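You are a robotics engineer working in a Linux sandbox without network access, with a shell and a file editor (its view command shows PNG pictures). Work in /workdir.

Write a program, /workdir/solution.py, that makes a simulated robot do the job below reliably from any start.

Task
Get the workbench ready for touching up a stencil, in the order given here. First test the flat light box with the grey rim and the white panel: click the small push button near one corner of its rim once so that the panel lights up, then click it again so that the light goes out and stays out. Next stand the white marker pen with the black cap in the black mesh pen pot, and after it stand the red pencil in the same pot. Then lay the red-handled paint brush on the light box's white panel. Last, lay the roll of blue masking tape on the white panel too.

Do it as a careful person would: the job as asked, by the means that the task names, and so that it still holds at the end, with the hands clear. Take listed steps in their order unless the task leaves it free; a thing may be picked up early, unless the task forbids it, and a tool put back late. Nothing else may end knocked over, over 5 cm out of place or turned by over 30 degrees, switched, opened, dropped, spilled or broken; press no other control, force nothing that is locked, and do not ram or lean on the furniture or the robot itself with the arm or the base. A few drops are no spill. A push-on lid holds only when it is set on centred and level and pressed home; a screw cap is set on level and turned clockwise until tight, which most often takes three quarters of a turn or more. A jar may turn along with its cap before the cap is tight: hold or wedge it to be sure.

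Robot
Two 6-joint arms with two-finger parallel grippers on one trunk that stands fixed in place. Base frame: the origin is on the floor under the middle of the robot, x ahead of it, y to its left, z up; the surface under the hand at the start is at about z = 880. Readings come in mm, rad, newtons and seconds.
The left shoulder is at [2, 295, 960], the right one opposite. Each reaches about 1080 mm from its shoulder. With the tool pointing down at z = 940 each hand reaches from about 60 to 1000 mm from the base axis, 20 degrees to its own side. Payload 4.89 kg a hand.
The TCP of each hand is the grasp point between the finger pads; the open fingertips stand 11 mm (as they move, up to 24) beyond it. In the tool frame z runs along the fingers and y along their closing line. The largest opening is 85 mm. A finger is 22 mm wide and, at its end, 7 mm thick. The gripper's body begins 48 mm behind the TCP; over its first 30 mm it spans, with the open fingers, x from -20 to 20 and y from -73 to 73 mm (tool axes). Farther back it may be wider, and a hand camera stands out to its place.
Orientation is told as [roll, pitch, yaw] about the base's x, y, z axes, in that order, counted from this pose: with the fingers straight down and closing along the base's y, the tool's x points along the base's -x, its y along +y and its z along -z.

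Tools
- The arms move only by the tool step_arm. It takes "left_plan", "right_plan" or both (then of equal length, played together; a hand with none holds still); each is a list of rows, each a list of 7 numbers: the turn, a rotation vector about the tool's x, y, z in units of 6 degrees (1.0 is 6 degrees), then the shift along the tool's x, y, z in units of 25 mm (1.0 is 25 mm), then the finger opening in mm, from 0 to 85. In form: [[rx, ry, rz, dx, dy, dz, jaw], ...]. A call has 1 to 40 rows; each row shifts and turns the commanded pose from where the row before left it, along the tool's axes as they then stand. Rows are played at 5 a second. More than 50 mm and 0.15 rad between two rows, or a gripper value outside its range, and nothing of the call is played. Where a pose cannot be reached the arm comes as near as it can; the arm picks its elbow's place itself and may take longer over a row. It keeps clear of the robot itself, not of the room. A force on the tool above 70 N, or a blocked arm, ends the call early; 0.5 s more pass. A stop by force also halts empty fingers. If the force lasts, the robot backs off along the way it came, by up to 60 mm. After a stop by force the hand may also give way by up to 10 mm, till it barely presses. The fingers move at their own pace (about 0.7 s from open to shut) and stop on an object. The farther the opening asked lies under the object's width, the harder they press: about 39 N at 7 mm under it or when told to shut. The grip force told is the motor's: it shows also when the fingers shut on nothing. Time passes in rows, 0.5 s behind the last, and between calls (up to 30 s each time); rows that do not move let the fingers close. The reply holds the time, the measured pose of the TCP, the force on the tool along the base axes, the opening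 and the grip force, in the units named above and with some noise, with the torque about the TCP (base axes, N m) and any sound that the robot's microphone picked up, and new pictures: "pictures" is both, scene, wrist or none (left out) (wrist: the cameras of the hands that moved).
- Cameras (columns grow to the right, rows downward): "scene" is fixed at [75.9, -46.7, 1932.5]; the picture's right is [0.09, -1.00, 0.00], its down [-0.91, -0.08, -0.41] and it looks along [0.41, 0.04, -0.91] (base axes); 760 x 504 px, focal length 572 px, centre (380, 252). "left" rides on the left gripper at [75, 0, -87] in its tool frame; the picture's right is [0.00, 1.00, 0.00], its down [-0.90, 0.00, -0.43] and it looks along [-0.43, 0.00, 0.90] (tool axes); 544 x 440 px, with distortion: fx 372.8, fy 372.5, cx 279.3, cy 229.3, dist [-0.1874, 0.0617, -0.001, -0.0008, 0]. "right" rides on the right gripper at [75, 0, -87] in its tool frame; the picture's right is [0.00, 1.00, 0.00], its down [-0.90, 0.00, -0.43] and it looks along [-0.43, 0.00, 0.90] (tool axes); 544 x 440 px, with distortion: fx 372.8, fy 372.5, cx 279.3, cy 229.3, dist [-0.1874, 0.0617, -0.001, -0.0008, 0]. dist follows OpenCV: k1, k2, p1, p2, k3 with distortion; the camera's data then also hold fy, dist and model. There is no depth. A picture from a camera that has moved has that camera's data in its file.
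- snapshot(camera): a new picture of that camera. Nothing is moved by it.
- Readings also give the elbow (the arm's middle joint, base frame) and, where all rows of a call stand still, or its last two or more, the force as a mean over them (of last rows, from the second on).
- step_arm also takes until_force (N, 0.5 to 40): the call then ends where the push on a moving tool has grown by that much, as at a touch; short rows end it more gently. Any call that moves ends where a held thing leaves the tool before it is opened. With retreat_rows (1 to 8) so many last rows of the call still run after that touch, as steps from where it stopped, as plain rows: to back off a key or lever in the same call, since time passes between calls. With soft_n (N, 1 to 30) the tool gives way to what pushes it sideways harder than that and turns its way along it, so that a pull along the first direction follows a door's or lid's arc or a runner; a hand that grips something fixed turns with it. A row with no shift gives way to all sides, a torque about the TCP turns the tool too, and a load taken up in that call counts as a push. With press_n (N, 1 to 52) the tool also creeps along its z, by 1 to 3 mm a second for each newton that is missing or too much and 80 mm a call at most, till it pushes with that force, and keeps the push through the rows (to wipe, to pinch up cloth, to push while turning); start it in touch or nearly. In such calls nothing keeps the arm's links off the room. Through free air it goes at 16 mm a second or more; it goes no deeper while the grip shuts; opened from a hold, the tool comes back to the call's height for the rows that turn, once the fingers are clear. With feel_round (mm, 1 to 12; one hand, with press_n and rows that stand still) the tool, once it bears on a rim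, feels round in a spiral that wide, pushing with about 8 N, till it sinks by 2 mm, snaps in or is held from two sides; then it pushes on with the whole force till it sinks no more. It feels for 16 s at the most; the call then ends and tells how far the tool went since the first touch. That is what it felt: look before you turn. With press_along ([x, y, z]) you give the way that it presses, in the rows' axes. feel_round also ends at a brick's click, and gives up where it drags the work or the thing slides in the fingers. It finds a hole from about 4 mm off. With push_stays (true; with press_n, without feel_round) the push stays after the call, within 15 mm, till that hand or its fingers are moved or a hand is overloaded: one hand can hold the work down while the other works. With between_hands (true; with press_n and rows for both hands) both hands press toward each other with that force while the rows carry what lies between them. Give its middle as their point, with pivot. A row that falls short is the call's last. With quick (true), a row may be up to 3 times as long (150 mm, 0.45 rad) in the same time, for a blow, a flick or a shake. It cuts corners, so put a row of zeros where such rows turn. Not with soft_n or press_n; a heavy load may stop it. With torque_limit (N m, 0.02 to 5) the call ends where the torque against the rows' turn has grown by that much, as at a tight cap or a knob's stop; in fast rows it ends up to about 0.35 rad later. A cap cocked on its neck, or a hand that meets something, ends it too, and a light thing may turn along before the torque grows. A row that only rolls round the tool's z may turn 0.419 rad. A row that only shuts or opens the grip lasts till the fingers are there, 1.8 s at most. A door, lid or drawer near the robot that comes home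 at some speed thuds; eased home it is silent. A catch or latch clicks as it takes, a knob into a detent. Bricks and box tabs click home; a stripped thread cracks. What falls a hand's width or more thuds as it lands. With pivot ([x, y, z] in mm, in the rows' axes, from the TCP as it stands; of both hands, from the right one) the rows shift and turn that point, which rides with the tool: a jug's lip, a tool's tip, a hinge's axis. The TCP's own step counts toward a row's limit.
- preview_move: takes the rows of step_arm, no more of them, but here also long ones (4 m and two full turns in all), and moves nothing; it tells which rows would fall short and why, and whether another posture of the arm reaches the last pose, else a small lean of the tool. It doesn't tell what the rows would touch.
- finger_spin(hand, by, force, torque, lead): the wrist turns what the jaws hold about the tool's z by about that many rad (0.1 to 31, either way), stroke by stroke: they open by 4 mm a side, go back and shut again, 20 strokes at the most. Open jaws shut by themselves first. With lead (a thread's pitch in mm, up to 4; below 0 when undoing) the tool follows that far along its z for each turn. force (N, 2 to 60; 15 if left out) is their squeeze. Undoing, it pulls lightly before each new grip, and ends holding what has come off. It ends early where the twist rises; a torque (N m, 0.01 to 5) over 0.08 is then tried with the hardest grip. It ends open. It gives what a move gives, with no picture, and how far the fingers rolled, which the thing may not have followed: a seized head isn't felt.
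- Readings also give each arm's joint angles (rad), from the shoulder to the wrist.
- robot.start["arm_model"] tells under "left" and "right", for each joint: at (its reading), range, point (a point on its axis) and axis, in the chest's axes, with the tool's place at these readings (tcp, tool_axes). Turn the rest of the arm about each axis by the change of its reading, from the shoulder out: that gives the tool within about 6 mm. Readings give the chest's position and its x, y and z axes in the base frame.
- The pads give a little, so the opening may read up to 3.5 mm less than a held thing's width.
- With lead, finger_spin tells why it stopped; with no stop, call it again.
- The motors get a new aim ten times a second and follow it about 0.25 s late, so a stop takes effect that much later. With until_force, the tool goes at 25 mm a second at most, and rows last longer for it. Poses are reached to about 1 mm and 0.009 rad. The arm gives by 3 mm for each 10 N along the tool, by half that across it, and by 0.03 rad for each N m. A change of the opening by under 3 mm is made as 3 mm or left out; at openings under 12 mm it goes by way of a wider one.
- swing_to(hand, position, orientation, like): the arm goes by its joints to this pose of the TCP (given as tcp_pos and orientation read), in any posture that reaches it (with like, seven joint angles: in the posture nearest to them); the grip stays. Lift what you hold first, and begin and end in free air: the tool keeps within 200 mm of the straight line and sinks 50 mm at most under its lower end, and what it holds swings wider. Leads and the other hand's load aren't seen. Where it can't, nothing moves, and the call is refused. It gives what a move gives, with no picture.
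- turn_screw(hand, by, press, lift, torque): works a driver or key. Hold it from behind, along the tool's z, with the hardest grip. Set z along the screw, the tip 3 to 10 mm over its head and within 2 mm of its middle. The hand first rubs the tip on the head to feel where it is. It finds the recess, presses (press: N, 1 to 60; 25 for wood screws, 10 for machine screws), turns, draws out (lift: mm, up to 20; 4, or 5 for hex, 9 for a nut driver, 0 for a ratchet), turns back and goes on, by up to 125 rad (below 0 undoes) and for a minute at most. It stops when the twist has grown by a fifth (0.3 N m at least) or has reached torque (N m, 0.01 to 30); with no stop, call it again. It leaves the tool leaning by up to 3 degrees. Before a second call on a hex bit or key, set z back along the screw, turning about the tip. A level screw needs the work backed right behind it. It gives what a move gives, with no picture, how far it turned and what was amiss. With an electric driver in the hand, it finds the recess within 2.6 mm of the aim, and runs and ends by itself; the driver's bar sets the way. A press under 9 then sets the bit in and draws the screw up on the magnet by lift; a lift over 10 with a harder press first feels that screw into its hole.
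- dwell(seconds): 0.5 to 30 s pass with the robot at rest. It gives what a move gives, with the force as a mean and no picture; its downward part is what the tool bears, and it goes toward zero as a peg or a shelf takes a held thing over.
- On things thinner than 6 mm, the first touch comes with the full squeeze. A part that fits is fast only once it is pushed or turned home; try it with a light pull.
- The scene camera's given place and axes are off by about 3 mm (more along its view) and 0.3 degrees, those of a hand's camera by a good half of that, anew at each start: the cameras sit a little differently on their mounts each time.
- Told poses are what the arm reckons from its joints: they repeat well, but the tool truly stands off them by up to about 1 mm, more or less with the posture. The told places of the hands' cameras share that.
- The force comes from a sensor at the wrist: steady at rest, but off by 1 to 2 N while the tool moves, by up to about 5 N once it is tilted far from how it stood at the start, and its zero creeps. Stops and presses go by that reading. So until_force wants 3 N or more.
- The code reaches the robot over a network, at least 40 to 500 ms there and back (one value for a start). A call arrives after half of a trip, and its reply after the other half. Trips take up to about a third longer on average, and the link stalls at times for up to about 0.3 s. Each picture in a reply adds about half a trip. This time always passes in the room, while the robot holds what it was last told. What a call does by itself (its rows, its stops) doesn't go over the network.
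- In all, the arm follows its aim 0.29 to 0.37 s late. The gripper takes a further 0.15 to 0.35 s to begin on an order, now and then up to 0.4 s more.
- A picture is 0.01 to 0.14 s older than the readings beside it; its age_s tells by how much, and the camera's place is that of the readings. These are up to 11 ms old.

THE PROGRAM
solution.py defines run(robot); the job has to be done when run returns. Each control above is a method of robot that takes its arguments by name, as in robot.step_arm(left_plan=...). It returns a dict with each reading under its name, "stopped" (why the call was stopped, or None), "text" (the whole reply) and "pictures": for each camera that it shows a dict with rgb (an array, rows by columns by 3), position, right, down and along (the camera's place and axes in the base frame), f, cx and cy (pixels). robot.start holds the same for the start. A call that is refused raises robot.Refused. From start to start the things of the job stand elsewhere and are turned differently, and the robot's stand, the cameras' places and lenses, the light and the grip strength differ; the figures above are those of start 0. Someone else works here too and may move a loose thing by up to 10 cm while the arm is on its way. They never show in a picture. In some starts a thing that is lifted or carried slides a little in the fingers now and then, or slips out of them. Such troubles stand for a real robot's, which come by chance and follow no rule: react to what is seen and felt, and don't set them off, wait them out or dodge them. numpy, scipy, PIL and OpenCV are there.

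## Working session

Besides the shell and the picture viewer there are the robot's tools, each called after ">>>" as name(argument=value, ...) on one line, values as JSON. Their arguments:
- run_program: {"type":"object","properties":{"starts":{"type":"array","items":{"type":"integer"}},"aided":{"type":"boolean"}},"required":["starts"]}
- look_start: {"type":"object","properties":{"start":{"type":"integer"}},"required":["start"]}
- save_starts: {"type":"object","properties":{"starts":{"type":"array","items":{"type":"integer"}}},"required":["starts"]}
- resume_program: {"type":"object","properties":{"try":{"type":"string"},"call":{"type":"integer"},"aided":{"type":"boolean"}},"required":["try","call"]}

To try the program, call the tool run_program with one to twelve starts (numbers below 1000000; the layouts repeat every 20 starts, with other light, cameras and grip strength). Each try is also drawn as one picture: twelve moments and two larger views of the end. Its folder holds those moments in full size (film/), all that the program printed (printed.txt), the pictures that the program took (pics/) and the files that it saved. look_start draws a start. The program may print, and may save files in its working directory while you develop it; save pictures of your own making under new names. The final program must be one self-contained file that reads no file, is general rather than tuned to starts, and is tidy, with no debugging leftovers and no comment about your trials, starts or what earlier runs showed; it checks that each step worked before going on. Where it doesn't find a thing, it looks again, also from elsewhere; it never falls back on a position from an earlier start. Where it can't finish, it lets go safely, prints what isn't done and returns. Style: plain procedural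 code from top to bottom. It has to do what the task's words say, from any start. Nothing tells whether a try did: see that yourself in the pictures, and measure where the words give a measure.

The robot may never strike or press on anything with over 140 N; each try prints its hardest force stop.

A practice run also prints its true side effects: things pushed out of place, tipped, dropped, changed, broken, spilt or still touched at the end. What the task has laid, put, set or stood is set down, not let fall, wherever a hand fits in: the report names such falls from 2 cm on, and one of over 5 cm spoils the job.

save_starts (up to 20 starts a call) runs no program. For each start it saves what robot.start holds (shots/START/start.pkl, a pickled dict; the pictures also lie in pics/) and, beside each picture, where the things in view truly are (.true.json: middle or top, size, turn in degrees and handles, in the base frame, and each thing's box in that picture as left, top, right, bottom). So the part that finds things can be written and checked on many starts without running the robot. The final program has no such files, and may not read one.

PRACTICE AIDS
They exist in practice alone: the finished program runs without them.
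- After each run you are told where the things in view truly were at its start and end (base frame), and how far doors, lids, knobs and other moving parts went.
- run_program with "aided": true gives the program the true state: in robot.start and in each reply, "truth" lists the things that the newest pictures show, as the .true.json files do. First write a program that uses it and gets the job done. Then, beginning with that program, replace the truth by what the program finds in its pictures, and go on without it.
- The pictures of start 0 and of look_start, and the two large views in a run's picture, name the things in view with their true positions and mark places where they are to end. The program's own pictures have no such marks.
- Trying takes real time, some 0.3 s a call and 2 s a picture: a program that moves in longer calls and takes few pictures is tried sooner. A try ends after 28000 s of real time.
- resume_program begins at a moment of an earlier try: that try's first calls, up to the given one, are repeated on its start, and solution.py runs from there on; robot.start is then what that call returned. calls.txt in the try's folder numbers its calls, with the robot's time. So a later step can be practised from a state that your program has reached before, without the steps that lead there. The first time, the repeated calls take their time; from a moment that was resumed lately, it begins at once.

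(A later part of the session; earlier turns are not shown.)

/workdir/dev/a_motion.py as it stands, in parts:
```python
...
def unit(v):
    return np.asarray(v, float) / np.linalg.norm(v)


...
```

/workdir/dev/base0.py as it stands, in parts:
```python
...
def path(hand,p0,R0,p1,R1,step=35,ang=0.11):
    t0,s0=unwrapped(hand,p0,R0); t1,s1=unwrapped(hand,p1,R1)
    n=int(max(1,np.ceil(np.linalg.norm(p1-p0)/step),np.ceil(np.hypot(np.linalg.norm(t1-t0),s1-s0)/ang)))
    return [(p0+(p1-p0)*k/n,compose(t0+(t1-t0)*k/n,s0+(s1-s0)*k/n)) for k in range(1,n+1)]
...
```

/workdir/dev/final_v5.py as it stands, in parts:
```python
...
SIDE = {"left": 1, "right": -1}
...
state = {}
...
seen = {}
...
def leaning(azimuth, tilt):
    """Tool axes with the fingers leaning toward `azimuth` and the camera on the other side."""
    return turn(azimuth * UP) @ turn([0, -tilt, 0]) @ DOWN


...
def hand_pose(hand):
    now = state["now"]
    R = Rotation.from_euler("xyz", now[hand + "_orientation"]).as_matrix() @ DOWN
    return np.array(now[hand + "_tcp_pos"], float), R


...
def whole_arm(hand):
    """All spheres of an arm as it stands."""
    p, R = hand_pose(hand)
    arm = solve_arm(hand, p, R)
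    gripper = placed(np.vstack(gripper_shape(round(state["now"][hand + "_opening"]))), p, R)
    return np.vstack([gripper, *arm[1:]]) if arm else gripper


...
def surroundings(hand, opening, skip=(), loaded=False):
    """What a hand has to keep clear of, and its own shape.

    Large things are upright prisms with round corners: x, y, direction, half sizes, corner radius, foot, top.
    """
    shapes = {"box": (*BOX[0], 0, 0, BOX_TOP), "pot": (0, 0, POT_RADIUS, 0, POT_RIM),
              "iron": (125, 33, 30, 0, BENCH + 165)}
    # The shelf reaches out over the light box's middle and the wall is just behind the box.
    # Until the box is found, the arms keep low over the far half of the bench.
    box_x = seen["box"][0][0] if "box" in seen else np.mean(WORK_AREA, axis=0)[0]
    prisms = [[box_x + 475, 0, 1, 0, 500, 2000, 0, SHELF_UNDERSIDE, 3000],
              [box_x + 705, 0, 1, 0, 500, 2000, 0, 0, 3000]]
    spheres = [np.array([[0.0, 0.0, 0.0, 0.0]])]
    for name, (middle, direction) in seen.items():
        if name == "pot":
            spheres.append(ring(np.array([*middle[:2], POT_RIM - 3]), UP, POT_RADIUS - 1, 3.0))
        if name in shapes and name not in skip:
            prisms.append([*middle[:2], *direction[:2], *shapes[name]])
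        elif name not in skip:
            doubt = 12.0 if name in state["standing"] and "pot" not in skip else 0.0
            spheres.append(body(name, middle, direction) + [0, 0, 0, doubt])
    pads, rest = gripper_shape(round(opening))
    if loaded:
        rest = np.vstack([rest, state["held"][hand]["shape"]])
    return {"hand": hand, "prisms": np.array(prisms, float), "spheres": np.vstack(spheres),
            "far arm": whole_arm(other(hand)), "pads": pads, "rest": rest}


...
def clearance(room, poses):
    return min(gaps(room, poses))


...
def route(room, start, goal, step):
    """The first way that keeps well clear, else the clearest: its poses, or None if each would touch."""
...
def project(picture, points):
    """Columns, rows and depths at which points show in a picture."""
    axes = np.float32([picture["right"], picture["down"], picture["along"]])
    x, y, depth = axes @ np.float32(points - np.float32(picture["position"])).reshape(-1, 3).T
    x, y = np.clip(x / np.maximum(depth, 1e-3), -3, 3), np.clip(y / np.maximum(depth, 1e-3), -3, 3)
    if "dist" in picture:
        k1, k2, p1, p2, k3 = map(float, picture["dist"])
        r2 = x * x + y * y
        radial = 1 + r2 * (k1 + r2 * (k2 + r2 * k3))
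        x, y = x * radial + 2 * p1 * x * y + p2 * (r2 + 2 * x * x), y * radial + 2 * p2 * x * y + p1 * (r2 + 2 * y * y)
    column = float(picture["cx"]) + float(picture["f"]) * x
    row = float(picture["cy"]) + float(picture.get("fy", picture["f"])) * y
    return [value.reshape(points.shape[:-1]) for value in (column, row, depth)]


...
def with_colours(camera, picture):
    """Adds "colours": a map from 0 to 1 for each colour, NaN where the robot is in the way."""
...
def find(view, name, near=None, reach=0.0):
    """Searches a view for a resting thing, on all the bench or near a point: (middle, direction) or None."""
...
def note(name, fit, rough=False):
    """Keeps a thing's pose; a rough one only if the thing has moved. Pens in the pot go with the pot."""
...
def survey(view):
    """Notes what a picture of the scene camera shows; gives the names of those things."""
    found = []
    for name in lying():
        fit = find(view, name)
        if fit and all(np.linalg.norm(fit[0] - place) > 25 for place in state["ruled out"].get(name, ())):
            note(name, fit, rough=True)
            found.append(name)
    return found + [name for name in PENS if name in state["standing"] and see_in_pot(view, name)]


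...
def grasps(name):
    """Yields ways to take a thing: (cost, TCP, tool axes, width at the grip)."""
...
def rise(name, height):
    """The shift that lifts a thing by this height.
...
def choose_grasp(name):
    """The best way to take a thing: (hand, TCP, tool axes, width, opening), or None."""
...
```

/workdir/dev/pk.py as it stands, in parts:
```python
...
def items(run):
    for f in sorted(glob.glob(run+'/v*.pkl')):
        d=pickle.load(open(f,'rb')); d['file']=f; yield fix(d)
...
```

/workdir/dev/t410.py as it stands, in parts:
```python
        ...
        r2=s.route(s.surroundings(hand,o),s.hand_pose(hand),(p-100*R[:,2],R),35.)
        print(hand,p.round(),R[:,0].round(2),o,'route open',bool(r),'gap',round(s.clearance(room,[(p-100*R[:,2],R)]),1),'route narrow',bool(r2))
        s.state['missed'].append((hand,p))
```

View /workdir/runs/047_start410/pics/114_scene.png

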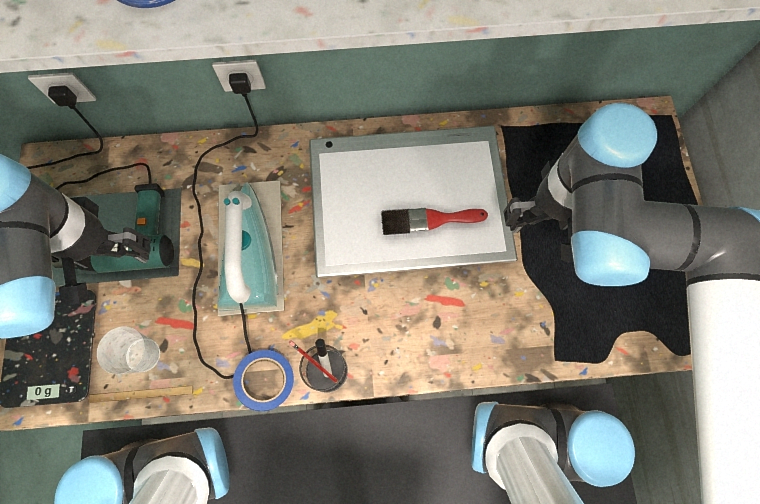

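```bash
cd /workdir && cat > dev/t410b.py <<'EOF'
import cv2,numpy as np,json,sys,importlib.util,glob,os,pickle
from scipy.spatial.transform import Rotation
def mod(f):
    spec=importlib.util.spec_from_file_location('s',f); s=importlib.util.module_from_spec(spec); spec.loader.exec_module(s); return s
def load(f):
    j=json.load(open(f[:-4]+'.json')); p={k:np.array(v) if isinstance(v,list) else v for k,v in j.items()}
    p['rgb']=cv2.imread(f)[:,:,::-1].copy(); return p
s=mod('dev/final_v5.py')
def parked():
    now={}
    for h in s.SIDE: now[h+'_tcp_pos']=[420.,345.*s.SIDE[h],1130.]; now[h+'_orientation']=[0,0,0.]; now[h+'_opening']=85
    return now
s.state.update({"now":parked(),"jaw": dict.fromkeys(s.SIDE, 85.0), "held": dict.fromkeys(s.SIDE),"tint": dict.fromkeys(["scene", *s.SIDE], np.ones(3)), "standing": set(), "missed": [],"ruled out": {}, "caught": set()})
C=np.array([[0,1,0],[-.9,0,-.43],[-.43,0,.9]]);C/=np.linalg.norm(C,axis=1,keepdims=True)
def show(tag): print(tag,{k:(s.seen[k][0].round().tolist(),s.seen[k][1].round(2).tolist()) for k in ('tape','iron','pot','marker','pencil') if k in s.seen})
for f in sorted(glob.glob('runs/047_start410/pics/*.png'))[3:]:
    n=int(os.path.basename(f)[:3]); cam=os.path.basename(f)[4:-4]
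    if n>114: break
    pic=load(f); s.state['now']=parked()
    if n>=59: s.state['standing'].add('marker')
    if n>=91: s.state['standing'].add('pencil')
    if cam!='scene':
        R=np.array([pic['right'],pic['down'],pic['along']]).T@C
        p=pic['position']-R@s.CAMERA
        s.state['now'][cam+'_tcp_pos']=p; s.state['now'][cam+'_orientation']=Rotation.from_matrix(R@s.DOWN).as_euler('xyz'); s.state['now'][cam+'_opening']=40
    v=s.with_colours(cam,pic)
    if cam=='scene': s.survey(v)
    elif n in (7,31,63,94,112):
        closer=s.find(v,'tape',s.seen['tape'][0],20)
        print('   closer',closer)
        if closer and np.linalg.norm((closer[0]-s.seen['tape'][0])[:2])<15: s.note('tape',closer)
    show(f'{n} {cam}')
pickle.dump(dict(s.seen),open('/tmp/seen410.pkl','wb'))
s.state['now']=parked()
for k in range(9):
    plan=s.choose_grasp('tape')
    if not plan: print('no plan'); break
    hand,p,R,w,o=plan
    room=s.surroundings(hand,85)
    r=s.route(room,s.hand_pose(hand),(p-100*R[:,2],R),35.)
    r2=s.route(s.surroundings(hand,o),s.hand_pose(hand),(p-100*R[:,2],R),35.)
    print(hand,p.round(),R[:,0].round(2),o,'route open',bool(r),'gap',round(s.clearance(room,[(p-100*R[:,2],R)]),1),'route narrow',bool(r2))
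    s.state['missed'].append((hand,p))
EOF
python3 dev/t410b.py
```

```text
3 scene {'tape': ([223.0, 165.0, 898.0], [0.0, 0.0, 1.0]), 'iron': ([503.0, 199.0, 898.0], [1.0, -0.02, 0.0]), 'pot': ([231.0, 45.0, 880.0], [1.0, 0.0, 0.0]), 'marker': ([352.0, -37.0, 888.0], [1.0, 0.01, 0.0]), 'pencil': ([362.0, -234.0, 884.0], [-0.24, -0.97, 0.0])}
4 scene {'tape': ([223.0, 165.0, 898.0], [0.0, 0.0, 1.0]), 'iron': ([503.0, 199.0, 898.0], [1.0, -0.02, 0.0]), 'pot': ([231.0, 45.0, 880.0], [1.0, 0.0, 0.0]), 'marker': ([352.0, -37.0, 888.0], [1.0, 0.01, 0.0]), 'pencil': ([362.0, -234.0, 884.0], [-0.24, -0.97, 0.0])}
   closer (array([226.45255002, 159.75637041, 902.48918758]), array([ 0.12768982, -0.4148199 ,  0.90089942]))
7 right {'tape': ([226.0, 160.0, 902.0], [0.13, -0.41, 0.9]), 'iron': ([503.0, 199.0, 898.0], [1.0, -0.02, 0.0]), 'pot': ([231.0, 45.0, 880.0], [1.0, 0.0, 0.0]), 'marker': ([352.0, -37.0, 888.0], [1.0, 0.01, 0.0]), 'pencil': ([362.0, -234.0, 884.0], [-0.24, -0.97, 0.0])}
9 scene {'tape': ([226.0, 160.0, 902.0], [0.13, -0.41, 0.9]), 'iron': ([503.0, 199.0, 898.0], [1.0, -0.02, 0.0]), 'pot': ([231.0, 45.0, 880.0], [1.0, 0.0, 0.0]), 'marker': ([352.0, -37.0, 888.0], [1.0, 0.01, 0.0]), 'pencil': ([362.0, -234.0, 884.0], [-0.24, -0.97, 0.0])}
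12 left {'tape': ([226.0, 160.0, 902.0], [0.13, -0.41, 0.9]), 'iron': ([503.0, 199.0, 898.0], [1.0, -0.02, 0.0]), 'pot': ([231.0, 45.0, 880.0], [1.0, 0.0, 0.0]), 'marker': ([352.0, -37.0, 888.0], [1.0, 0.01, 0.0]), 'pencil': ([362.0, -234.0, 884.0], [-0.24, -0.97, 0.0])}
18 left {'tape': ([226.0, 160.0, 902.0], [0.13, -0.41, 0.9]), 'iron': ([503.0, 199.0, 898.0], [1.0, -0.02, 0.0]), 'pot': ([231.0, 45.0, 880.0], [1.0, 0.0, 0.0]), 'marker': ([352.0, -37.0, 888.0], [1.0, 0.01, 0.0]), 'pencil': ([362.0, -234.0, 884.0], [-0.24, -0.97, 0.0])}
25 left {'tape': ([226.0, 160.0, 902.0], [0.13, -0.41, 0.9]), 'iron': ([503.0, 199.0, 898.0], [1.0, -0.02, 0.0]), 'pot': ([231.0, 45.0, 880.0], [1.0, 0.0, 0.0]), 'marker': ([352.0, -37.0, 888.0], [1.0, 0.01, 0.0]), 'pencil': ([362.0, -234.0, 884.0], [-0.24, -0.97, 0.0])}
28 scene {'tape': ([226.0, 160.0, 902.0], [0.13, -0.41, 0.9]), 'iron': ([503.0, 199.0, 898.0], [1.0, -0.02, 0.0]), 'pot': ([231.0, 45.0, 880.0], [1.0, 0.0, 0.0]), 'marker': ([352.0, -37.0, 888.0], [1.0, 0.01, 0.0]), 'pencil': ([362.0, -234.0, 884.0], [-0.24, -0.97, 0.0])}
   closer None
31 right {'tape': ([226.0, 160.0, 902.0], [0.13, -0.41, 0.9]), 'iron': ([503.0, 199.0, 898.0], [1.0, -0.02, 0.0]), 'pot': ([231.0, 45.0, 880.0], [1.0, 0.0, 0.0]), 'marker': ([352.0, -37.0, 888.0], [1.0, 0.01, 0.0]), 'pencil': ([362.0, -234.0, 884.0], [-0.24, -0.97, 0.0])}
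36 right {'tape': ([226.0, 160.0, 902.0], [0.13, -0.41, 0.9]), 'iron': ([503.0, 199.0, 898.0], [1.0, -0.02, 0.0]), 'pot': ([231.0, 45.0, 880.0], [1.0, 0.0, 0.0]), 'marker': ([352.0, -37.0, 888.0], [1.0, 0.01, 0.0]), 'pencil': ([362.0, -234.0, 884.0], [-0.24, -0.97, 0.0])}
45 left {'tape': ([226.0, 160.0, 902.0], [0.13, -0.41, 0.9]), 'iron': ([503.0, 199.0, 898.0], [1.0, -0.02, 0.0]), 'pot': ([231.0, 45.0, 880.0], [1.0, 0.0, 0.0]), 'marker': ([352.0, -37.0, 888.0], [1.0, 0.01, 0.0]), 'pencil': ([362.0, -234.0, 884.0], [-0.24, -0.97, 0.0])}
52 left {'tape': ([226.0, 160.0, 902.0], [0.13, -0.41, 0.9]), 'iron': ([503.0, 199.0, 898.0], [1.0, -0.02, 0.0]), 'pot': ([231.0, 45.0, 880.0], [1.0, 0.0, 0.0]), 'marker': ([352.0, -37.0, 888.0], [1.0, 0.01, 0.0]), 'pencil': ([362.0, -234.0, 884.0], [-0.24, -0.97, 0.0])}
59 scene {'tape': ([226.0, 160.0, 902.0], [0.13, -0.41, 0.9]), 'iron': ([503.0, 199.0, 898.0], [1.0, -0.02, 0.0]), 'pot': ([231.0, 45.0, 880.0], [1.0, 0.0, 0.0]), 'marker': ([247.0, 44.0, 949.0], [0.42, 0.01, 0.91]), 'pencil': ([362.0, -234.0, 884.0], [-0.24, -0.97, 0.0])}
60 scene {'tape': ([226.0, 160.0, 902.0], [0.13, -0.41, 0.9]), 'iron': ([503.0, 199.0, 898.0], [1.0, -0.02, 0.0]), 'pot': ([231.0, 45.0, 880.0], [1.0, 0.0, 0.0]), 'marker': ([242.0, 43.0, 945.0], [0.53, 0.05, 0.85]), 'pencil': ([362.0, -234.0, 884.0], [-0.24, -0.97, 0.0])}
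   closer None
63 right {'tape': ([226.0, 160.0, 902.0], [0.13, -0.41, 0.9]), 'iron': ([503.0, 199.0, 898.0], [1.0, -0.02, 0.0]), 'pot': ([231.0, 45.0, 880.0], [1.0, 0.0, 0.0]), 'marker': ([242.0, 43.0, 945.0], [0.53, 0.05, 0.85]), 'pencil': ([362.0, -234.0, 884.0], [-0.24, -0.97, 0.0])}
68 right {'tape': ([226.0, 160.0, 902.0], [0.13, -0.41, 0.9]), 'iron': ([503.0, 199.0, 898.0], [1.0, -0.02, 0.0]), 'pot': ([231.0, 45.0, 880.0], [1.0, 0.0, 0.0]), 'marker': ([242.0, 43.0, 945.0], [0.53, 0.05, 0.85]), 'pencil': ([362.0, -234.0, 884.0], [-0.24, -0.97, 0.0])}
79 left {'tape': ([226.0, 160.0, 902.0], [0.13, -0.41, 0.9]), 'iron': ([503.0, 199.0, 898.0], [1.0, -0.02, 0.0]), 'pot': ([231.0, 45.0, 880.0], [1.0, 0.0, 0.0]), 'marker': ([242.0, 43.0, 945.0], [0.53, 0.05, 0.85]), 'pencil': ([362.0, -234.0, 884.0], [-0.24, -0.97, 0.0])}
85 left {'tape': ([226.0, 160.0, 902.0], [0.13, -0.41, 0.9]), 'iron': ([503.0, 199.0, 898.0], [1.0, -0.02, 0.0]), 'pot': ([231.0, 45.0, 880.0], [1.0, 0.0, 0.0]), 'marker': ([242.0, 43.0, 945.0], [0.53, 0.05, 0.85]), 'pencil': ([362.0, -234.0, 884.0], [-0.24, -0.97, 0.0])}
91 scene {'tape': ([226.0, 160.0, 902.0], [0.13, -0.41, 0.9]), 'iron': ([503.0, 199.0, 898.0], [1.0, -0.02, 0.0]), 'pot': ([231.0, 45.0, 880.0], [1.0, 0.0, 0.0]), 'marker': ([252.0, 43.0, 952.0], [0.29, 0.01, 0.96]), 'pencil': ([241.0, 58.0, 957.0], [-0.42, -0.42, -0.81])}
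92 scene {'tape': ([226.0, 160.0, 902.0], [0.13, -0.41, 0.9]), 'iron': ([503.0, 199.0, 898.0], [1.0, -0.02, 0.0]), 'pot': ([231.0, 45.0, 880.0], [1.0, 0.0, 0.0]), 'marker': ([248.0, 42.0, 949.0], [0.4, 0.05, 0.92]), 'pencil': ([240.0, 58.0, 957.0], [-0.42, -0.41, -0.81])}
   closer None
94 right {'tape': ([226.0, 160.0, 902.0], [0.13, -0.41, 0.9]), 'iron': ([503.0, 199.0, 898.0], [1.0, -0.02, 0.0]), 'pot': ([231.0, 45.0, 880.0], [1.0, 0.0, 0.0]), 'marker': ([248.0, 42.0, 949.0], [0.4, 0.05, 0.92]), 'pencil': ([240.0, 58.0, 957.0], [-0.42, -0.41, -0.81])}
99 right {'tape': ([226.0, 160.0, 902.0], [0.13, -0.41, 0.9]), 'iron': ([503.0, 199.0, 898.0], [1.0, -0.02, 0.0]), 'pot': ([231.0, 45.0, 880.0], [1.0, 0.0, 0.0]), 'marker': ([248.0, 42.0, 949.0], [0.4, 0.05, 0.92]), 'pencil': ([240.0, 58.0, 957.0], [-0.42, -0.41, -0.81])}
109 scene {'tape': ([226.0, 160.0, 902.0], [0.13, -0.41, 0.9]), 'iron': ([503.0, 199.0, 898.0], [1.0, -0.02, 0.0]), 'pot': ([231.0, 45.0, 880.0], [1.0, 0.0, 0.0]), 'marker': ([246.0, 46.0, 947.0], [0.5, -0.03, 0.87]), 'pencil': ([240.0, 57.0, 957.0], [-0.41, -0.42, -0.81])}
   closer None
112 right {'tape': ([226.0, 160.0, 902.0], [0.13, -0.41, 0.9]), 'iron': ([503.0, 199.0, 898.0], [1.0, -0.02, 0.0]), 'pot': ([231.0, 45.0, 880.0], [1.0, 0.0, 0.0]), 'marker': ([246.0, 46.0, 947.0], [0.5, -0.03, 0.87]), 'pencil': ([240.0, 57.0, 957.0], [-0.41, -0.42, -0.81])}
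114 scene {'tape': ([226.0, 160.0, 902.0], [0.13, -0.41, 0.9]), 'iron': ([503.0, 199.0, 898.0], [1.0, -0.02, 0.0]), 'pot': ([231.0, 45.0, 880.0], [1.0, 0.0, 0.0]), 'marker': ([246.0, 46.0, 947.0], [0.5, -0.03, 0.87]), 'pencil': ([240.0, 57.0, 957.0], [-0.41, -0.42, -0.81])}
no plan
```

```bash
cd /workdir && cat > dev/t410c.py <<'EOF'
import numpy as np,pickle,sys,importlib.util
def mod(f):
    spec=importlib.util.spec_from_file_location('s',f); s=importlib.util.module_from_spec(spec); spec.loader.exec_module(s); return s
s=mod('dev/final_v5.py')
now={}
for h in s.SIDE: now[h+'_tcp_pos']=[420.,345.*s.SIDE[h],1130.]; now[h+'_orientation']=[0,0,0.]; now[h+'_opening']=85
s.state.update({"now":now,"jaw": dict.fromkeys(s.SIDE, 85.0), "held": dict.fromkeys(s.SIDE),"standing": {"marker","pencil"}, "missed": [],"ruled out": {}, "caught": set()})
s.seen.update(pickle.load(open('/tmp/seen410.pkl','rb')))
target=s.seen['tape'][0]
for hand in s.SIDE:
    room=s.surroundings(hand,85)
    for distance in (250,330,400):
        for tilt in (0,-15,20,35):
            g=[]
            for az in np.radians(np.arange(0,360,15)):
                R=s.leaning(az,np.radians(tilt)); ray=R@s.CAMERA_RAY; p=target-R@s.CAMERA-distance*ray
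                gap=s.clearance(room,[(p,R)])
                if gap>15: g.append((int(np.degrees(az).round()),round(gap),bool(s.route(room,s.hand_pose(hand),(p,R),35.))))
            print(hand,distance,tilt,g)
lifts=[s.rise('tape',h) for h in range(30,151,30)]
print(np.round(lifts))
for hand in s.SIDE:
  for cost,p,R,width in s.grasps('tape'):
    room=s.surroundings(hand,width+20,['tape'])
    a=[s.clearance(room,[(p-b*R[:,2],R)]) for b in (0,20,50,100)]
    l=[s.clearance(room,[(p+x,R)]) for x in lifts]
    if min(a[:1])>-1e3: print(hand,round(cost),p.round(),R[:,0].round(2),np.round(a),np.round(l),s.clearance(room,[(p-b*R[:,2],R) for b in (0,20,50,100)]+[(p+x,R) for x in lifts]))
EOF
python3 dev/t410c.py
```

```text
left 250 0 [(0, 33, True), (15, 25, True), (30, 22, True), (45, 22, True), (60, 24, True), (75, 32, True), (90, 42, True), (105, 54, True), (120, 66, True), (135, 62, True), (165, 39, True), (180, 29, True), (195, 23, True), (210, 22, True), (225, 23, True), (240, 27, True), (255, 36, True), (270, 47, True), (285, 59, True), (300, 69, True), (315, 66, True), (330, 55, True), (345, 43, True)]
left 250 -15 [(15, 17, True), (30, 26, True), (45, 38, True), (60, 45, True), (75, 50, True), (90, 58, True), (105, 71, True), (120, 85, True), (135, 96, True), (165, 74, True), (180, 61, True), (195, 47, True), (210, 34, True), (225, 22, True), (285, 24, True), (300, 39, True), (315, 34, True), (330, 19, True)]
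left 250 20 [(0, 71, True), (15, 60, True), (30, 44, True), (45, 29, True), (120, 27, True), (195, 19, True), (210, 34, True), (225, 31, True), (240, 34, True), (255, 41, True), (270, 55, True), (285, 66, True), (315, 85, True), (330, 94, True), (345, 82, True)]
left 250 35 [(0, 61, True), (15, 59, True), (30, 41, True), (45, 32, True), (60, 23, True), (120, 19, True), (255, 22, True), (345, 70, True)]
left 330 0 [(0, 101, True), (15, 94, True), (30, 88, True), (45, 84, True), (60, 82, True), (75, 81, True), (90, 84, True), (105, 89, True), (120, 96, True), (135, 94, True), (165, 83, True), (180, 81, True), (195, 83, True), (210, 85, True), (225, 90, True), (240, 95, True), (255, 96, True), (270, 90, True), (285, 89, True), (300, 94, True), (315, 104, True), (330, 104, True), (345, 104, True)]
left 330 -15 [(0, 79, True), (15, 81, True), (30, 87, True), (45, 92, True), (60, 93, True), (75, 96, True), (90, 101, True), (105, 109, True), (120, 116, True), (135, 110, True), (165, 96, True), (180, 91, True), (195, 87, True), (210, 85, True), (225, 73, True), (240, 64, True), (255, 63, True), (270, 68, True), (285, 78, True), (300, 91, True), (315, 90, True), (330, 84, True), (345, 80, True)]
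left 330 20 [(0, 81, True), (15, 79, True), (30, 79, True), (45, 80, True), (60, 82, True), (75, 70, True), (90, 62, True), (105, 61, True), (120, 67, True), (180, 50, True), (195, 49, True), (210, 48, True), (225, 49, True), (240, 55, True), (255, 50, True), (270, 40, True), (345, 88, True)]
left 330 35 [(0, 59, True), (15, 60, True), (30, 63, True), (45, 67, True), (60, 72, True), (75, 66, True), (90, 52, True), (105, 54, True), (120, 54, True), (240, 22, True), (255, 37, True), (345, 62, True)]
left 400 0 [(0, 104, True), (15, 104, True), (30, 104, True), (45, 104, True), (60, 104, True), (75, 104, True), (90, 104, True), (105, 104, True), (120, 104, True), (135, 104, True), (165, 104, True), (180, 104, True), (195, 104, True), (210, 104, True), (225, 104, True), (240, 104, True), (255, 99, True), (270, 91, True), (285, 88, True), (300, 93, True), (315, 104, True), (330, 104, True), (345, 104, True)]
left 400 -15 [(0, 111, True), (15, 114, True), (30, 117, True), (45, 117, True), (60, 111, True), (75, 108, True), (90, 109, True), (105, 116, True), (120, 116, True), (135, 110, True), (165, 96, True), (180, 91, True), (195, 87, True), (210, 85, True), (225, 73, True), (240, 65, True), (255, 63, True), (270, 68, True), (285, 77, True), (300, 87, True), (315, 100, True), (330, 104, True), (345, 108, True)]
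left 400 20 [(0, 79, True), (15, 78, True), (30, 79, True), (45, 81, True), (60, 84, True), (75, 87, True), (90, 90, True), (105, 94, True), (120, 97, True), (180, 47, True), (195, 56, True), (210, 79, True), (225, 66, True), (240, 50, True), (255, 38, True), (345, 85, True)]
left 400 35 [(0, 59, True), (15, 62, True), (30, 65, True), (45, 21, True), (75, 73, True), (90, 39, True), (105, 34, True), (210, 15, True), (225, 48, True), (240, 36, True), (255, 45, True), (270, 68, True), (345, 59, True)]
right 250 0 [(0, 33, True), (15, 25, True), (30, 22, True), (45, 22, True), (60, 24, True), (75, 32, True), (90, 42, True), (105, 54, True), (120, 66, True), (135, 62, True), (150, 50, True), (165, 39, True), (180, 29, True), (195, 23, True), (210, 22, True), (225, 23, True), (255, 36, True), (270, 47, True), (285, 59, True), (300, 69, True), (315, 66, True), (330, 55, True), (345, 43, True)]
right 250 -15 [(15, 17, True), (30, 23, True), (105, 25, True), (120, 49, True), (135, 63, True), (150, 59, True), (165, 57, True), (180, 50, True), (195, 47, True), (210, 34, True), (225, 22, True), (285, 24, True), (300, 39, True), (315, 34, True), (330, 19, True)]
right 250 20 [(0, 28, True), (15, 36, True), (30, 44, True), (45, 29, True), (120, 27, True), (135, 20, True), (195, 19, True), (210, 19, True), (285, 27, True), (300, 22, True)]
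right 250 35 [(15, 15, True), (30, 36, True), (45, 32, True), (60, 23, True), (120, 19, True)]
right 330 0 [(0, 78, True), (15, 89, True), (30, 86, True), (45, 84, True), (60, 82, True), (75, 81, True), (90, 84, True), (105, 89, True), (120, 88, True), (135, 83, True), (150, 76, True), (165, 69, True), (180, 62, True), (195, 55, True), (210, 50, True), (225, 46, True), (255, 44, True), (270, 46, True), (285, 50, True), (300, 56, True), (315, 63, True), (330, 63, True), (345, 65, True)]
right 330 -15 [(0, 59, True), (15, 34, True), (120, 36, True), (135, 61, True), (150, 69, True), (165, 72, True), (180, 77, True), (195, 79, True), (210, 78, True), (225, 85, True), (255, 79, True), (270, 81, True), (285, 86, True), (300, 93, True), (315, 90, True), (330, 84, True), (345, 80, True)]
right 330 20 [(15, 28, True), (30, 56, True), (45, 87, True), (60, 82, True), (75, 70, True), (90, 62, True), (105, 61, True), (120, 67, True), (135, 59, True), (150, 49, True), (165, 48, True), (180, 34, True)]
right 330 35 [(15, 15, True), (30, 63, True), (45, 83, True), (60, 82, True), (75, 66, True), (90, 52, True), (105, 54, True), (120, 54, True), (135, 51, True), (150, 19, True)]
right 400 0 [(0, 77, True), (15, 97, True), (30, 95, True), (45, 101, True), (60, 104, True), (75, 104, True), (90, 94, True), (105, 89, True), (120, 90, True), (135, 94, True), (150, 83, True), (165, 69, True), (180, 58, True), (195, 46, True), (210, 35, True), (225, 18, True), (270, 20, True), (285, 36, True), (300, 47, True), (315, 59, True), (330, 62, True), (345, 62, True)]
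right 400 -15 [(0, 57, True), (15, 37, True), (30, 18, True), (105, 20, True), (120, 38, True), (135, 58, True), (150, 69, True), (165, 83, True), (180, 86, True), (195, 88, True), (210, 84, True), (225, 81, True), (255, 80, True), (270, 81, True), (285, 84, True), (300, 89, True), (315, 94, True), (330, 85, True), (345, 70, True)]
right 400 20 [(15, 24, True), (30, 64, True), (45, 93, True), (60, 103, True), (75, 113, True), (90, 116, True), (105, 124, True), (120, 126, True), (135, 106, True), (150, 64, True), (165, 32, True)]
right 400 35 [(15, 27, True), (30, 64, True), (45, 79, True), (60, 102, True), (75, 125, True), (90, 118, True), (105, 116, True), (120, 115, True), (135, 49, True)]
[[-13.  -4.  30.]
 [-17.  -5.  60.]
 [-12.  -4.  90.]
 [  0.   0. 120.]
 [  0.   0. 150.]]
left -8 [275. 155. 912.] [0.   0.91 0.42] [-31. -35. -25. -15.] [-34.  -8.  13.  19.  38.] -35.02728405374734
left -8 [275. 155. 912.] [ 0.   -0.91 -0.42] [-31. -35. -25. -15.] [-41. -11.  13.  19.  38.] -40.69886751361802
left -1 [274. 165. 917.] [-0.23  0.87  0.43] [-26. -28. -20. -16.] [-24.  -0.  23.  20.  43.] -28.317043935104117
left -1 [274. 165. 917.] [ 0.23 -0.87 -0.43] [-26. -28. -20. -16.] [-24.  -4.  17.  20.  43.] -28.317043935104117
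left 6 [270. 175. 921.] [-0.45  0.78  0.43] [-20. -21. -14. -13.] [-13.   9.  28.  30.  50.] -20.950547909537395
left 6 [270. 175. 921.] [ 0.45 -0.78 -0.43] [-20. -21. -14. -13.] [-13.  -2.  18.  30.  50.] -20.950547909537395
left 13 [264. 183. 926.] [-0.65  0.65  0.39] [-13. -13.  -8.  -7.] [-3. 18. 35. 45. 61.] -13.401621281342411
left 19 [255. 190. 930.] [-0.82  0.47  0.33] [-6. -6. -2. -2.] [ 7. 27. 38. 46. 66.] -6.112573535402664
left 25 [244. 194. 934.] [-0.94  0.25  0.25] [1. 1. 0. 1.] [16. 30. 37. 47. 67.] 0.2208346074109322
left 25 [244. 194. 934.] [ 0.94 -0.25 -0.25] [1. 1. 0. 1.] [16. 27. 37. 47. 67.] 0.2208346074109322
left 29 [231. 196. 937.] [-0.99  0.    0.14] [ 7.  4. -3.  2.] [19. 28. 37. 49. 69.] -2.788220621493924
left 29 [231. 196. 937.] [ 0.99 -0.   -0.14] [ 4.  4. -3.  2.] [18. 28. 37. 49. 69.] -2.788220621493924
left 30 [218. 194. 938.] [-0.97 -0.26  0.02] [13.  3. -5.  3.] [17. 26. 37. 50. 70.] -4.747223264763001
left 30 [218. 194. 938.] [ 0.97  0.26 -0.02] [13.  3. -5.  3.] [17. 26. 37. 50. 70.] -4.747223264763001
left 29 [205. 189. 937.] [-0.86 -0.5  -0.11] [15.  2. -6.  5.] [16. 24. 36. 52. 72.] -6.491961994841471
left 29 [205. 189. 937.] [0.86 0.5  0.11] [15.  2. -6.  5.] [16. 24. 36. 52. 72.] -6.491961994841471
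left 26 [195. 181. 935.] [-0.69 -0.69 -0.22] [15.  2. -8.  7.] [15. 22. 35. 51. 71.] -7.910773481255266
left 26 [195. 181. 935.] [0.69 0.69 0.22] [15.  2. -8.  7.] [15. 22. 35. 51. 71.] -7.910773481255266
left 21 [188. 171. 931.] [-0.48 -0.82 -0.31] [13.  3. -8.  8.] [15. 22. 36. 50. 69.] -8.099164387866239
left 21 [188. 171. 931.] [0.48 0.82 0.31] [17.  3. -8.  8.] [15. 22. 36. 50. 69.] -8.099164387866239
left 15 [183. 161. 927.] [-0.24 -0.89 -0.38] [-6.  5. -8.  8.] [16. 23. 37. 49. 68.] -8.145928546989467
left 15 [183. 161. 927.] [0.24 0.89 0.38] [18.  5. -8.  8.] [16. 23. 37. 49. 66.] -8.145928546989467
left 8 [182. 150. 923.] [-0.   -0.91 -0.42] [-21.  -3.  -7.   7.] [10. 24. 37. 47. 67.] -21.265785644626476
left 8 [182. 150. 923.] [0.   0.91 0.42] [12.  6. -7.  7.] [18. 24. 37. 47. 67.] -7.172958802963503
left 1 [183. 140. 918.] [ 0.23 -0.87 -0.43] [-27.  -9.  -5.   5.] [ 3. 25. 37. 46. 66.] -27.206476044626925
left 1 [183. 140. 918.] [-0.23  0.87  0.43] [ 3.  8. -5.  5.] [19. 25. 37. 46. 66.] -5.439387709311777
left -6 [187. 131. 913.] [-0.45  0.78  0.43] [-6.  2. -4.  4.] [19. 27. 37. 45. 64.] -5.641787537920138
left -13 [193. 123. 908.] [-0.65  0.65  0.39] [-12. -11.  -3.   1.] [ 9. 25. 38. 41. 59.] -12.200766054719576
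left -19 [202. 116. 904.] [ 0.82 -0.47 -0.33] [-26. -27. -21. -14.] [-29.  -7.  19.  31.  54.] -29.43858226120333
left -19 [202. 116. 904.] [-0.82  0.47  0.33] [-22. -21. -21. -14.] [-6.  6. 22. 31. 54.] -21.83421072578659
left -25 [213. 112. 901.] [ 0.94 -0.25 -0.25] [-37. -30. -34. -18.] [-33. -11.   5.  19.  40.] -37.35340407626772
left -25 [213. 112. 901.] [-0.94  0.25  0.25] [-37. -30. -34. -18.] [-19. -11.   5.  19.  40.] -37.35340407626772
left -29 [226. 110. 898.] [ 0.99 -0.   -0.14] [-45. -42. -38. -21.] [-39. -23.  -6.  11.  21.] -44.69485776951937
left -29 [226. 110. 898.] [-0.99  0.    0.14] [-45. -42. -38. -21.] [-39. -23.  -6.  11.  21.] -44.69485776951937
left -30 [239. 112. 897.] [ 0.97  0.26 -0.02] [-46. -32. -32. -23.] [-43. -24. -12.  -7.   3.] -45.86337581065876
left -30 [239. 112. 897.] [-0.97 -0.26  0.02] [-46. -32. -32. -23.] [-43. -24. -12.  -7.   3.] -45.86337581065876
left -29 [252. 117. 897.] [0.86 0.5  0.11] [-47. -36. -35. -24.] [-34. -26. -18. -22.  -6.] -47.484070808126496
left -29 [252. 117. 897.] [-0.86 -0.5  -0.11] [-47. -36. -35. -24.] [-34. -26. -18. -22.  -6.] -47.484070808126496
left -26 [262. 125. 900.] [0.69 0.69 0.22] [-42. -38. -32. -16.] [-38. -30. -18. -16.  -3.] -41.648431852838755
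left -26 [262. 125. 900.] [-0.69 -0.69 -0.22] [-42. -38. -32. -16.] [-38. -30. -18. -16.  -3.] -41.648431852838755
left -21 [269. 135. 903.] [0.48 0.82 0.31] [-36. -39. -33. -12.] [-46. -33. -20.  -0.  15.] -46.103860518685984
left -21 [269. 135. 903.] [-0.48 -0.82 -0.31] [-36. -39. -33. -12.] [-46. -33. -20.  -0.  15.] -46.103860518685984
left -15 [274. 145. 907.] [0.24 0.89 0.38] [-35. -40. -30. -13.] [-44. -20.  -4.  18.  34.] -44.168447044972226
left -15 [274. 145. 907.] [-0.24 -0.89 -0.38] [-35. -40. -30. -13.] [-44. -20.  -4.  18.  34.] -44.168447044972226
right -8 [275. 155. 912.] [0.   0.91 0.42] [-31. -35. -25. -15.] [-34.  -8.  13.  19.  38.] -35.02728405374734
right -8 [275. 155. 912.] [ 0.   -0.91 -0.42] [-31. -35. -25. -15.] [-41. -11.  13.  19.  38.] -40.69886751361802
right -1 [274. 165. 917.] [-0.23  0.87  0.43] [-26. -28. -20. -16.] [-24.  -0.  23.  20.  43.] -28.317043935104117
right -1 [274. 165. 917.] [ 0.23 -0.87 -0.43] [-26. -28. -20. -16.] [-24.  -4.  17.  20.  43.] -28.317043935104117
right 6 [270. 175. 921.] [-0.45  0.78  0.43] [-20. -21. -14. -13.] [-13.   9.  28.  30.  50.] -20.950547909537395
right 6 [270. 175. 921.] [ 0.45 -0.78 -0.43] [-20. -21. -14. -13.] [-13.  -2.  18.  30.  50.] -20.950547909537395
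right 13 [264. 183. 926.] [-0.65  0.65  0.39] [-13. -13.  -8.  -7.] [-3. 18. 35. 45. 61.] -13.401621281342411
right 13 [264. 183. 926.] [ 0.65 -0.65 -0.39] [-13. -13.  -8.  -7.] [-3.  2. 25. 45. 61.] -13.401621281342411
right 19 [255. 190. 930.] [-0.82  0.47  0.33] [-6. -6. -2. -2.] [ 7. 27. 38. 46. 66.] -6.112573535402664
right 19 [255. 190. 930.] [ 0.82 -0.47 -0.33] [-6. -6. -2. -2.] [ 7. 13. 37. 46. 66.] -6.112573535402664
right 25 [244. 194. 934.] [-0.94  0.25  0.25] [1. 1. 0. 1.] [16. 30. 37. 47. 67.] 0.2208346074109322
right 25 [244. 194. 934.] [ 0.94 -0.25 -0.25] [1. 1. 0. 1.] [16. 27. 37. 47. 67.] 0.2208346074109322
right 29 [231. 196. 937.] [-0.99  0.    0.14] [ 7.  4. -3.  2.] [19. 28. 37. 49. 69.] -2.788220621493924
right 29 [231. 196. 937.] [ 0.99 -0.   -0.14] [ 4.  4. -3.  2.] [18. 28. 37. 49. 69.] -2.788220621493924
right 30 [218. 194. 938.] [-0.97 -0.26  0.02] [13.  3. -5.  3.] [17. 26. 37. 50. 70.] -4.747223264763001
right 30 [218. 194. 938.] [ 0.97  0.26 -0.02] [13.  3. -5.  3.] [17. 26. 37. 50. 70.] -4.747223264763001
right 29 [205. 189. 937.] [-0.86 -0.5  -0.11] [15.  2. -6.  5.] [12. 14. 29. 52. 72.] -6.491961994841471
right 29 [205. 189. 937.] [0.86 0.5  0.11] [15.  2. -6.  5.] [12. 14. 29. 52. 72.] -6.491961994841471
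right 26 [195. 181. 935.] [-0.69 -0.69 -0.22] [11.  2. -8.  7.] [ 9. 10. 24. 47. 68.] -7.910773481255266
right 26 [195. 181. 935.] [0.69 0.69 0.22] [ 11.   2. -inf -inf] [ 9. 10. 24. 47. 68.] -inf
right 21 [188. 171. 931.] [-0.48 -0.82 -0.31] [11.  3. -8.  8.] [ 9. 11. 24. 46. 66.] -8.099164387866239
right 15 [183. 161. 927.] [-0.24 -0.89 -0.38] [-6.  5. -8.  8.] [16. 16. 27. 46. 66.] -8.145928546989467
right 15 [183. 161. 927.] [0.24 0.89 0.38] [18.  5. -8.  8.] [16. 16. 27. 46. 66.] -8.145928546989467
right 8 [182. 150. 923.] [-0.   -0.91 -0.42] [-21.  -3.  -7.   7.] [10. 24. 34. 47. 67.] -21.265785644626476
right 8 [182. 150. 923.] [0.   0.91 0.42] [12.  6. -7.  7.] [18. 24. 34. 47. 67.] -7.172958802963503
right 1 [183. 140. 918.] [ 0.23 -0.87 -0.43] [-27.  -9.  -5.   5.] [ 3. 25. 37. 46. 66.] -27.206476044626925
right 1 [183. 140. 918.] [-0.23  0.87  0.43] [ 3.  8. -5.  5.] [19. 25. 37. 46. 66.] -5.439387709311777
right -6 [187. 131. 913.] [ 0.45 -0.78 -0.43] [-31. -13.  -4.   4.] [-1. 26. 37. 45. 64.] -31.349578463683315
right -6 [187. 131. 913.] [-0.45  0.78  0.43] [-6.  2. -4.  4.] [19. 27. 37. 45. 64.] -5.641787537920138
right -13 [193. 123. 908.] [ 0.65 -0.65 -0.39] [-34. -21.  -6.   1.] [-10.   8.  27.  41.  59.] -33.511404587902916
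right -13 [193. 123. 908.] [-0.65  0.65  0.39] [-12. -11.  -3.   1.] [ 9. 25. 38. 41. 59.] -12.200766054719576
right -19 [202. 116. 904.] [ 0.82 -0.47 -0.33] [-26. -27. -21. -14.] [-29.  -7.  19.  31.  54.] -29.43858226120333
right -19 [202. 116. 904.] [-0.82  0.47  0.33] [-22. -21. -21. -14.] [-6.  6. 22. 31. 54.] -21.83421072578659
right -25 [213. 112. 901.] [ 0.94 -0.25 -0.25] [-37. -30. -34. -18.] [-33. -11.   5.  19.  40.] -37.35340407626772
right -25 [213. 112. 901.] [-0.94  0.25  0.25] [-37. -30. -34. -18.] [-19. -11.   5.  19.  40.] -37.35340407626772
right -29 [226. 110. 898.] [ 0.99 -0.   -0.14] [-45. -42. -38. -21.] [-39. -23.  -6.  11.  21.] -44.69485776951937
right -29 [226. 110. 898.] [-0.99  0.    0.14] [-45. -42. -38. -21.] [-39. -23.  -6.  11.  21.] -44.69485776951937
right -30 [239. 112. 897.] [ 0.97  0.26 -0.02] [-46. -32. -32. -23.] [-43. -24. -12.  -7.   3.] -45.86337581065876
right -30 [239. 112. 897.] [-0.97 -0.26  0.02] [-46. -32. -32. -23.] [-43. -24. -12.  -7.   3.] -45.86337581065876
right -29 [252. 117. 897.] [0.86 0.5  0.11] [-47. -36. -35. -24.] [-34. -26. -18. -22.  -6.] -47.484070808126496
right -29 [252. 117. 897.] [-0.86 -0.5  -0.11] [-47. -36. -35. -24.] [-34. -26. -18. -22.  -6.] -47.484070808126496
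right -26 [262. 125. 900.] [-0.69 -0.69 -0.22] [-42. -38. -32. -16.] [-38. -30. -18. -16.  -3.] -41.648431852838755
right -21 [269. 135. 903.] [0.48 0.82 0.31] [-36. -39. -33. -12.] [-46. -33. -20.  -0.  15.] -46.103860518685984
right -21 [269. 135. 903.] [-0.48 -0.82 -0.31] [-36. -39. -33. -12.] [-46. -33. -20.  -0.  15.] -46.103860518685984
right -15 [274. 145. 907.] [0.24 0.89 0.38] [-35. -40. -30. -13.] [-44. -20.  -4.  18.  34.] -44.168447044972226
right -15 [274. 145. 907.] [-0.24 -0.89 -0.38] [-35. -40. -30. -13.] [-44. -20.  -4.  18.  34.] -44.168447044972226
```

```bash
cd /workdir && sed -n 219,260p runs/049_start410/log.txt | cut -c1-200; cat >> dev/t410b.py <<'EOF'
s.state['missed']=[]
for f in sorted(glob.glob('runs/047_start410/pics/1*_scene.png')):
    if int(os.path.basename(f)[:3])<114: continue
    s.survey(s.with_colours('scene',load(f)))
    plan=s.choose_grasp('tape')
    if not plan: print(f,'no plan'); continue
    hand,p,R,w,o=plan
    room=s.surroundings(hand,85)
    print(f,hand,p.round(),o,bool(s.route(room,s.hand_pose(hand),(p-100*R[:,2],R),35.)),round(s.clearance(room,[(p-100*R[:,2],R)]),1))
    s.state['missed'].append((hand,p))
rng=np.random.default_rng(0)
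base=dict(s.seen)
for k in range(14):
    s.seen.update(base); s.state['missed']=[]
    s.seen['tape']=(base['tape'][0]+rng.normal(0,3,3)*[1,1,.3],s.unit(base['tape'][1]+rng.normal(0,.03,3)))
    out=[]
    for a in range(9):
        plan=s.choose_grasp('tape')
        if not plan: out.append('-'); break
        hand,p,R,w,o=plan
        ok=bool(s.route(s.surroundings(hand,85 if hand=='left' else 73),s.hand_pose(hand),(p-100*R[:,2],R),35.))
        out.append('ok' if ok else 'x'); s.state['missed'].append((hand,p))
        if ok: break
    print(s.seen['tape'][0].round(),s.seen['tape'][1].round(2),out)
EOF
python3 dev/t410b.py | tail -24
```

```text
grasp tape left [180.6 152.4 918.2] [-0.07  0.42 -0.9 ] [0.   0.91 0.42] 38.0
   route left 18 5.0 [60, 24] 1124
  t253 l [ 187.2  110.3 1009.1] err [-0.4  0.3  0.6] F [-1.3, -1.4, 0.1] jaw 38.4 0.0 
PIC 30 left
    see left tape  (1.0, 0.9) ([224.0, 158.0, 906.0], [-0.01, -0.22, 0.97]) ERR [-0.  0. -0.] tilt 14/13
grasp tape left [190.  122.6 913.8] [ 0.01  0.22 -0.97] [-0.7   0.7   0.15] 38.0
   route left 8 6.7 [31, 27] 1011
  t257 l [ 189.3  100.5 1010.5] err [ 0.3  0.3 -0.8] F [-0.4, -0.4, -0.4] jaw 38.4 0.1 
PIC 31 left
    see left tape  (1.0, 0.9) ([224.0, 158.0, 907.0], [0.03, -0.24, 0.97]) ERR [-0. -0.  1.] tilt 14/14
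grasp tape left [190.6 121.8 915.9] [-0.03  0.24 -0.97] [-0.69  0.69  0.19] 38.0
  t259 l [ 193.4   98.1 1012.8] err [-0.2  0.4 -0.1] F [-0.5, -0.8, -0.1] jaw 38.4 0.1 
  t261 l [ 193.5   97.9 1012.8] err [ 0.1 -0.2  0. ] F [-0.6, -0.7, -0.3] jaw 38.4 0.0 
  t265 l [191.1 119.8 924.6] err [ 0.3 -0.1  0.9] F [0.0, -0.9, 0.1] jaw 38.4 0.1 
PIC 32 left
    see left tape low (1.0, 0.55) ([224.0, 157.0, 907.0], [0.03, -0.25, 0.97]) ERR [-0. -1.  1.] tilt 14/14
  t268 l [190.  121.7 915.8] err [-0.6 -0.1 -0.1] F [0.1, -1.2, 0.0] jaw 38.4 0.1 
  t270 l [190.3 121.7 915.9] err [0.3 0.  0.1] F [-0.1, -1.5, -0.2] jaw 19.7 35.1 
  t279 l [179.  118.2 996.1] err [-0.1  0.1  0.2] F [-0.7, -0.9, -1.3] jaw 19.7 34.6 
  t287 l [ 189.9  122.9 1065.4] err [-0.4  1.2 -0.5] F [0.2, -0.9, -1.6] jaw 19.7 35.1 
  t288 l [ 189.9  122.9 1065.2] err [ 0.   0.  -0.2] F [-0.4, -0.9, -1.3] jaw 19.7 34.5 
drag tape 150.0 1.0
PIC 33 left
SPY lifted tape (array([-0.1, -1. , -0.1]), 16)
   route left 26 8.2 [51, 35] 1167
  t296 l [596.5 -98.3 966. ] err [ 1.3  0.3 -0.7] F [0.1, -0.5, -1.1] jaw 19.7 34.1 
PIC 34 left
SPY over box tape (array([ 0.9, -1.9,  1.2]), 2)
  t302 l [596.2 -98.4 933.2] err [ 1.   0.2 11.5] F [-0.4, -0.3, -0.5] jaw 19.7 34.6 stopped in row 21 (left hand): the force on the tool changed by as much as was asked; the commanded pose now l
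  t303 l [596.3 -98.3 933.2] err [0.1 0.1 0. ] F [-0.1, -0.3, -0.8] jaw 19.7 35.1 
laid at 1.5
PIC 35 scene
  t307 l [596.4 -98.3 933.2] err [0.1 0.  0. ] F [-0.1, -0.3, -0.4] jaw 41.5 0.1 
  t309 l [ 596.3  -98.3 1033.4] err [-0.6 -0.1  0.2] F [-0.6, -0.3, -1.0] jaw 41.5 0.0 
PIC 36 left
    see left tape  (1.0, 0.9) ([619.0, -58.0, 915.0], [-0.02, -0.0, 1.0]) ERR [-1.  1.  1.] tilt 0/1
    see left brush  (0.97, 0.78) ([522.0, -203.0, 910.0], [0.02, 1.0, 0.0]) ERR [-0.  1.  0.] tilt 0/90
STEP final
   route left 18 6.4 [46, 83] 1130
  t315 l [ 417.   344.4 1130.9] err [-3.  -0.6  0.9] F [-0.1, -0.5, -0.7] jaw 41.5 0.1 
  t316 l [ 420.3  344.8 1130.1] err [ 0.3 -0.2  0.1] F [-0.8, -0.4, -0.1] jaw 41.5 0.0 
PIC 37 scene
no plan
runs/047_start410/pics/114_scene.png no plan
runs/047_start410/pics/115_scene.png no plan
runs/047_start410/pics/116_scene.png no plan
runs/047_start410/pics/117_scene.png no plan
runs/047_start410/pics/118_scene.png no plan
runs/047_start410/pics/119_scene.png no plan
runs/047_start410/pics/120_scene.png no plan
runs/047_start410/pics/121_scene.png no plan
runs/047_start410/pics/122_scene.png no plan
[227. 159. 903.] [ 0.13 -0.42  0.9 ] ['-']
[230. 163. 902.] [ 0.09 -0.43  0.9 ] ['x', 'x', 'x', 'x', 'x', 'x', 'x', 'x', 'x']
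[219. 159. 901.] [ 0.11 -0.43  0.9 ] ['x', 'x', 'x', 'x', 'x', 'x', 'ok']
[228. 163. 902.] [ 0.16 -0.42  0.89] ['-']
[229. 160. 902.] [ 0.1  -0.42  0.9 ] ['-']
[223. 159. 902.] [ 0.14 -0.4   0.9 ] ['x', 'x', 'x', 'x', 'x', 'x', 'x', 'x', 'x']
[224. 159. 903.] [ 0.16 -0.43  0.89] ['-']
[230. 162. 903.] [ 0.11 -0.36  0.93] ['ok']
[232. 164. 903.] [ 0.09 -0.41  0.91] ['x', 'x', 'x', 'x', 'x', 'x', 'x', 'x', 'x']
[223. 161. 903.] [ 0.15 -0.45  0.88] ['-']
[225. 156. 904.] [ 0.11 -0.41  0.9 ] ['ok']
[231. 164. 903.] [ 0.06 -0.41  0.91] ['x', 'x', 'x', 'x', 'x', 'ok']
[229. 158. 904.] [ 0.09 -0.42  0.9 ] ['ok']
[227. 166. 903.] [ 0.11 -0.44  0.89] ['x', 'x', 'x', 'x', 'x', 'x', 'x', 'x', 'x']
```

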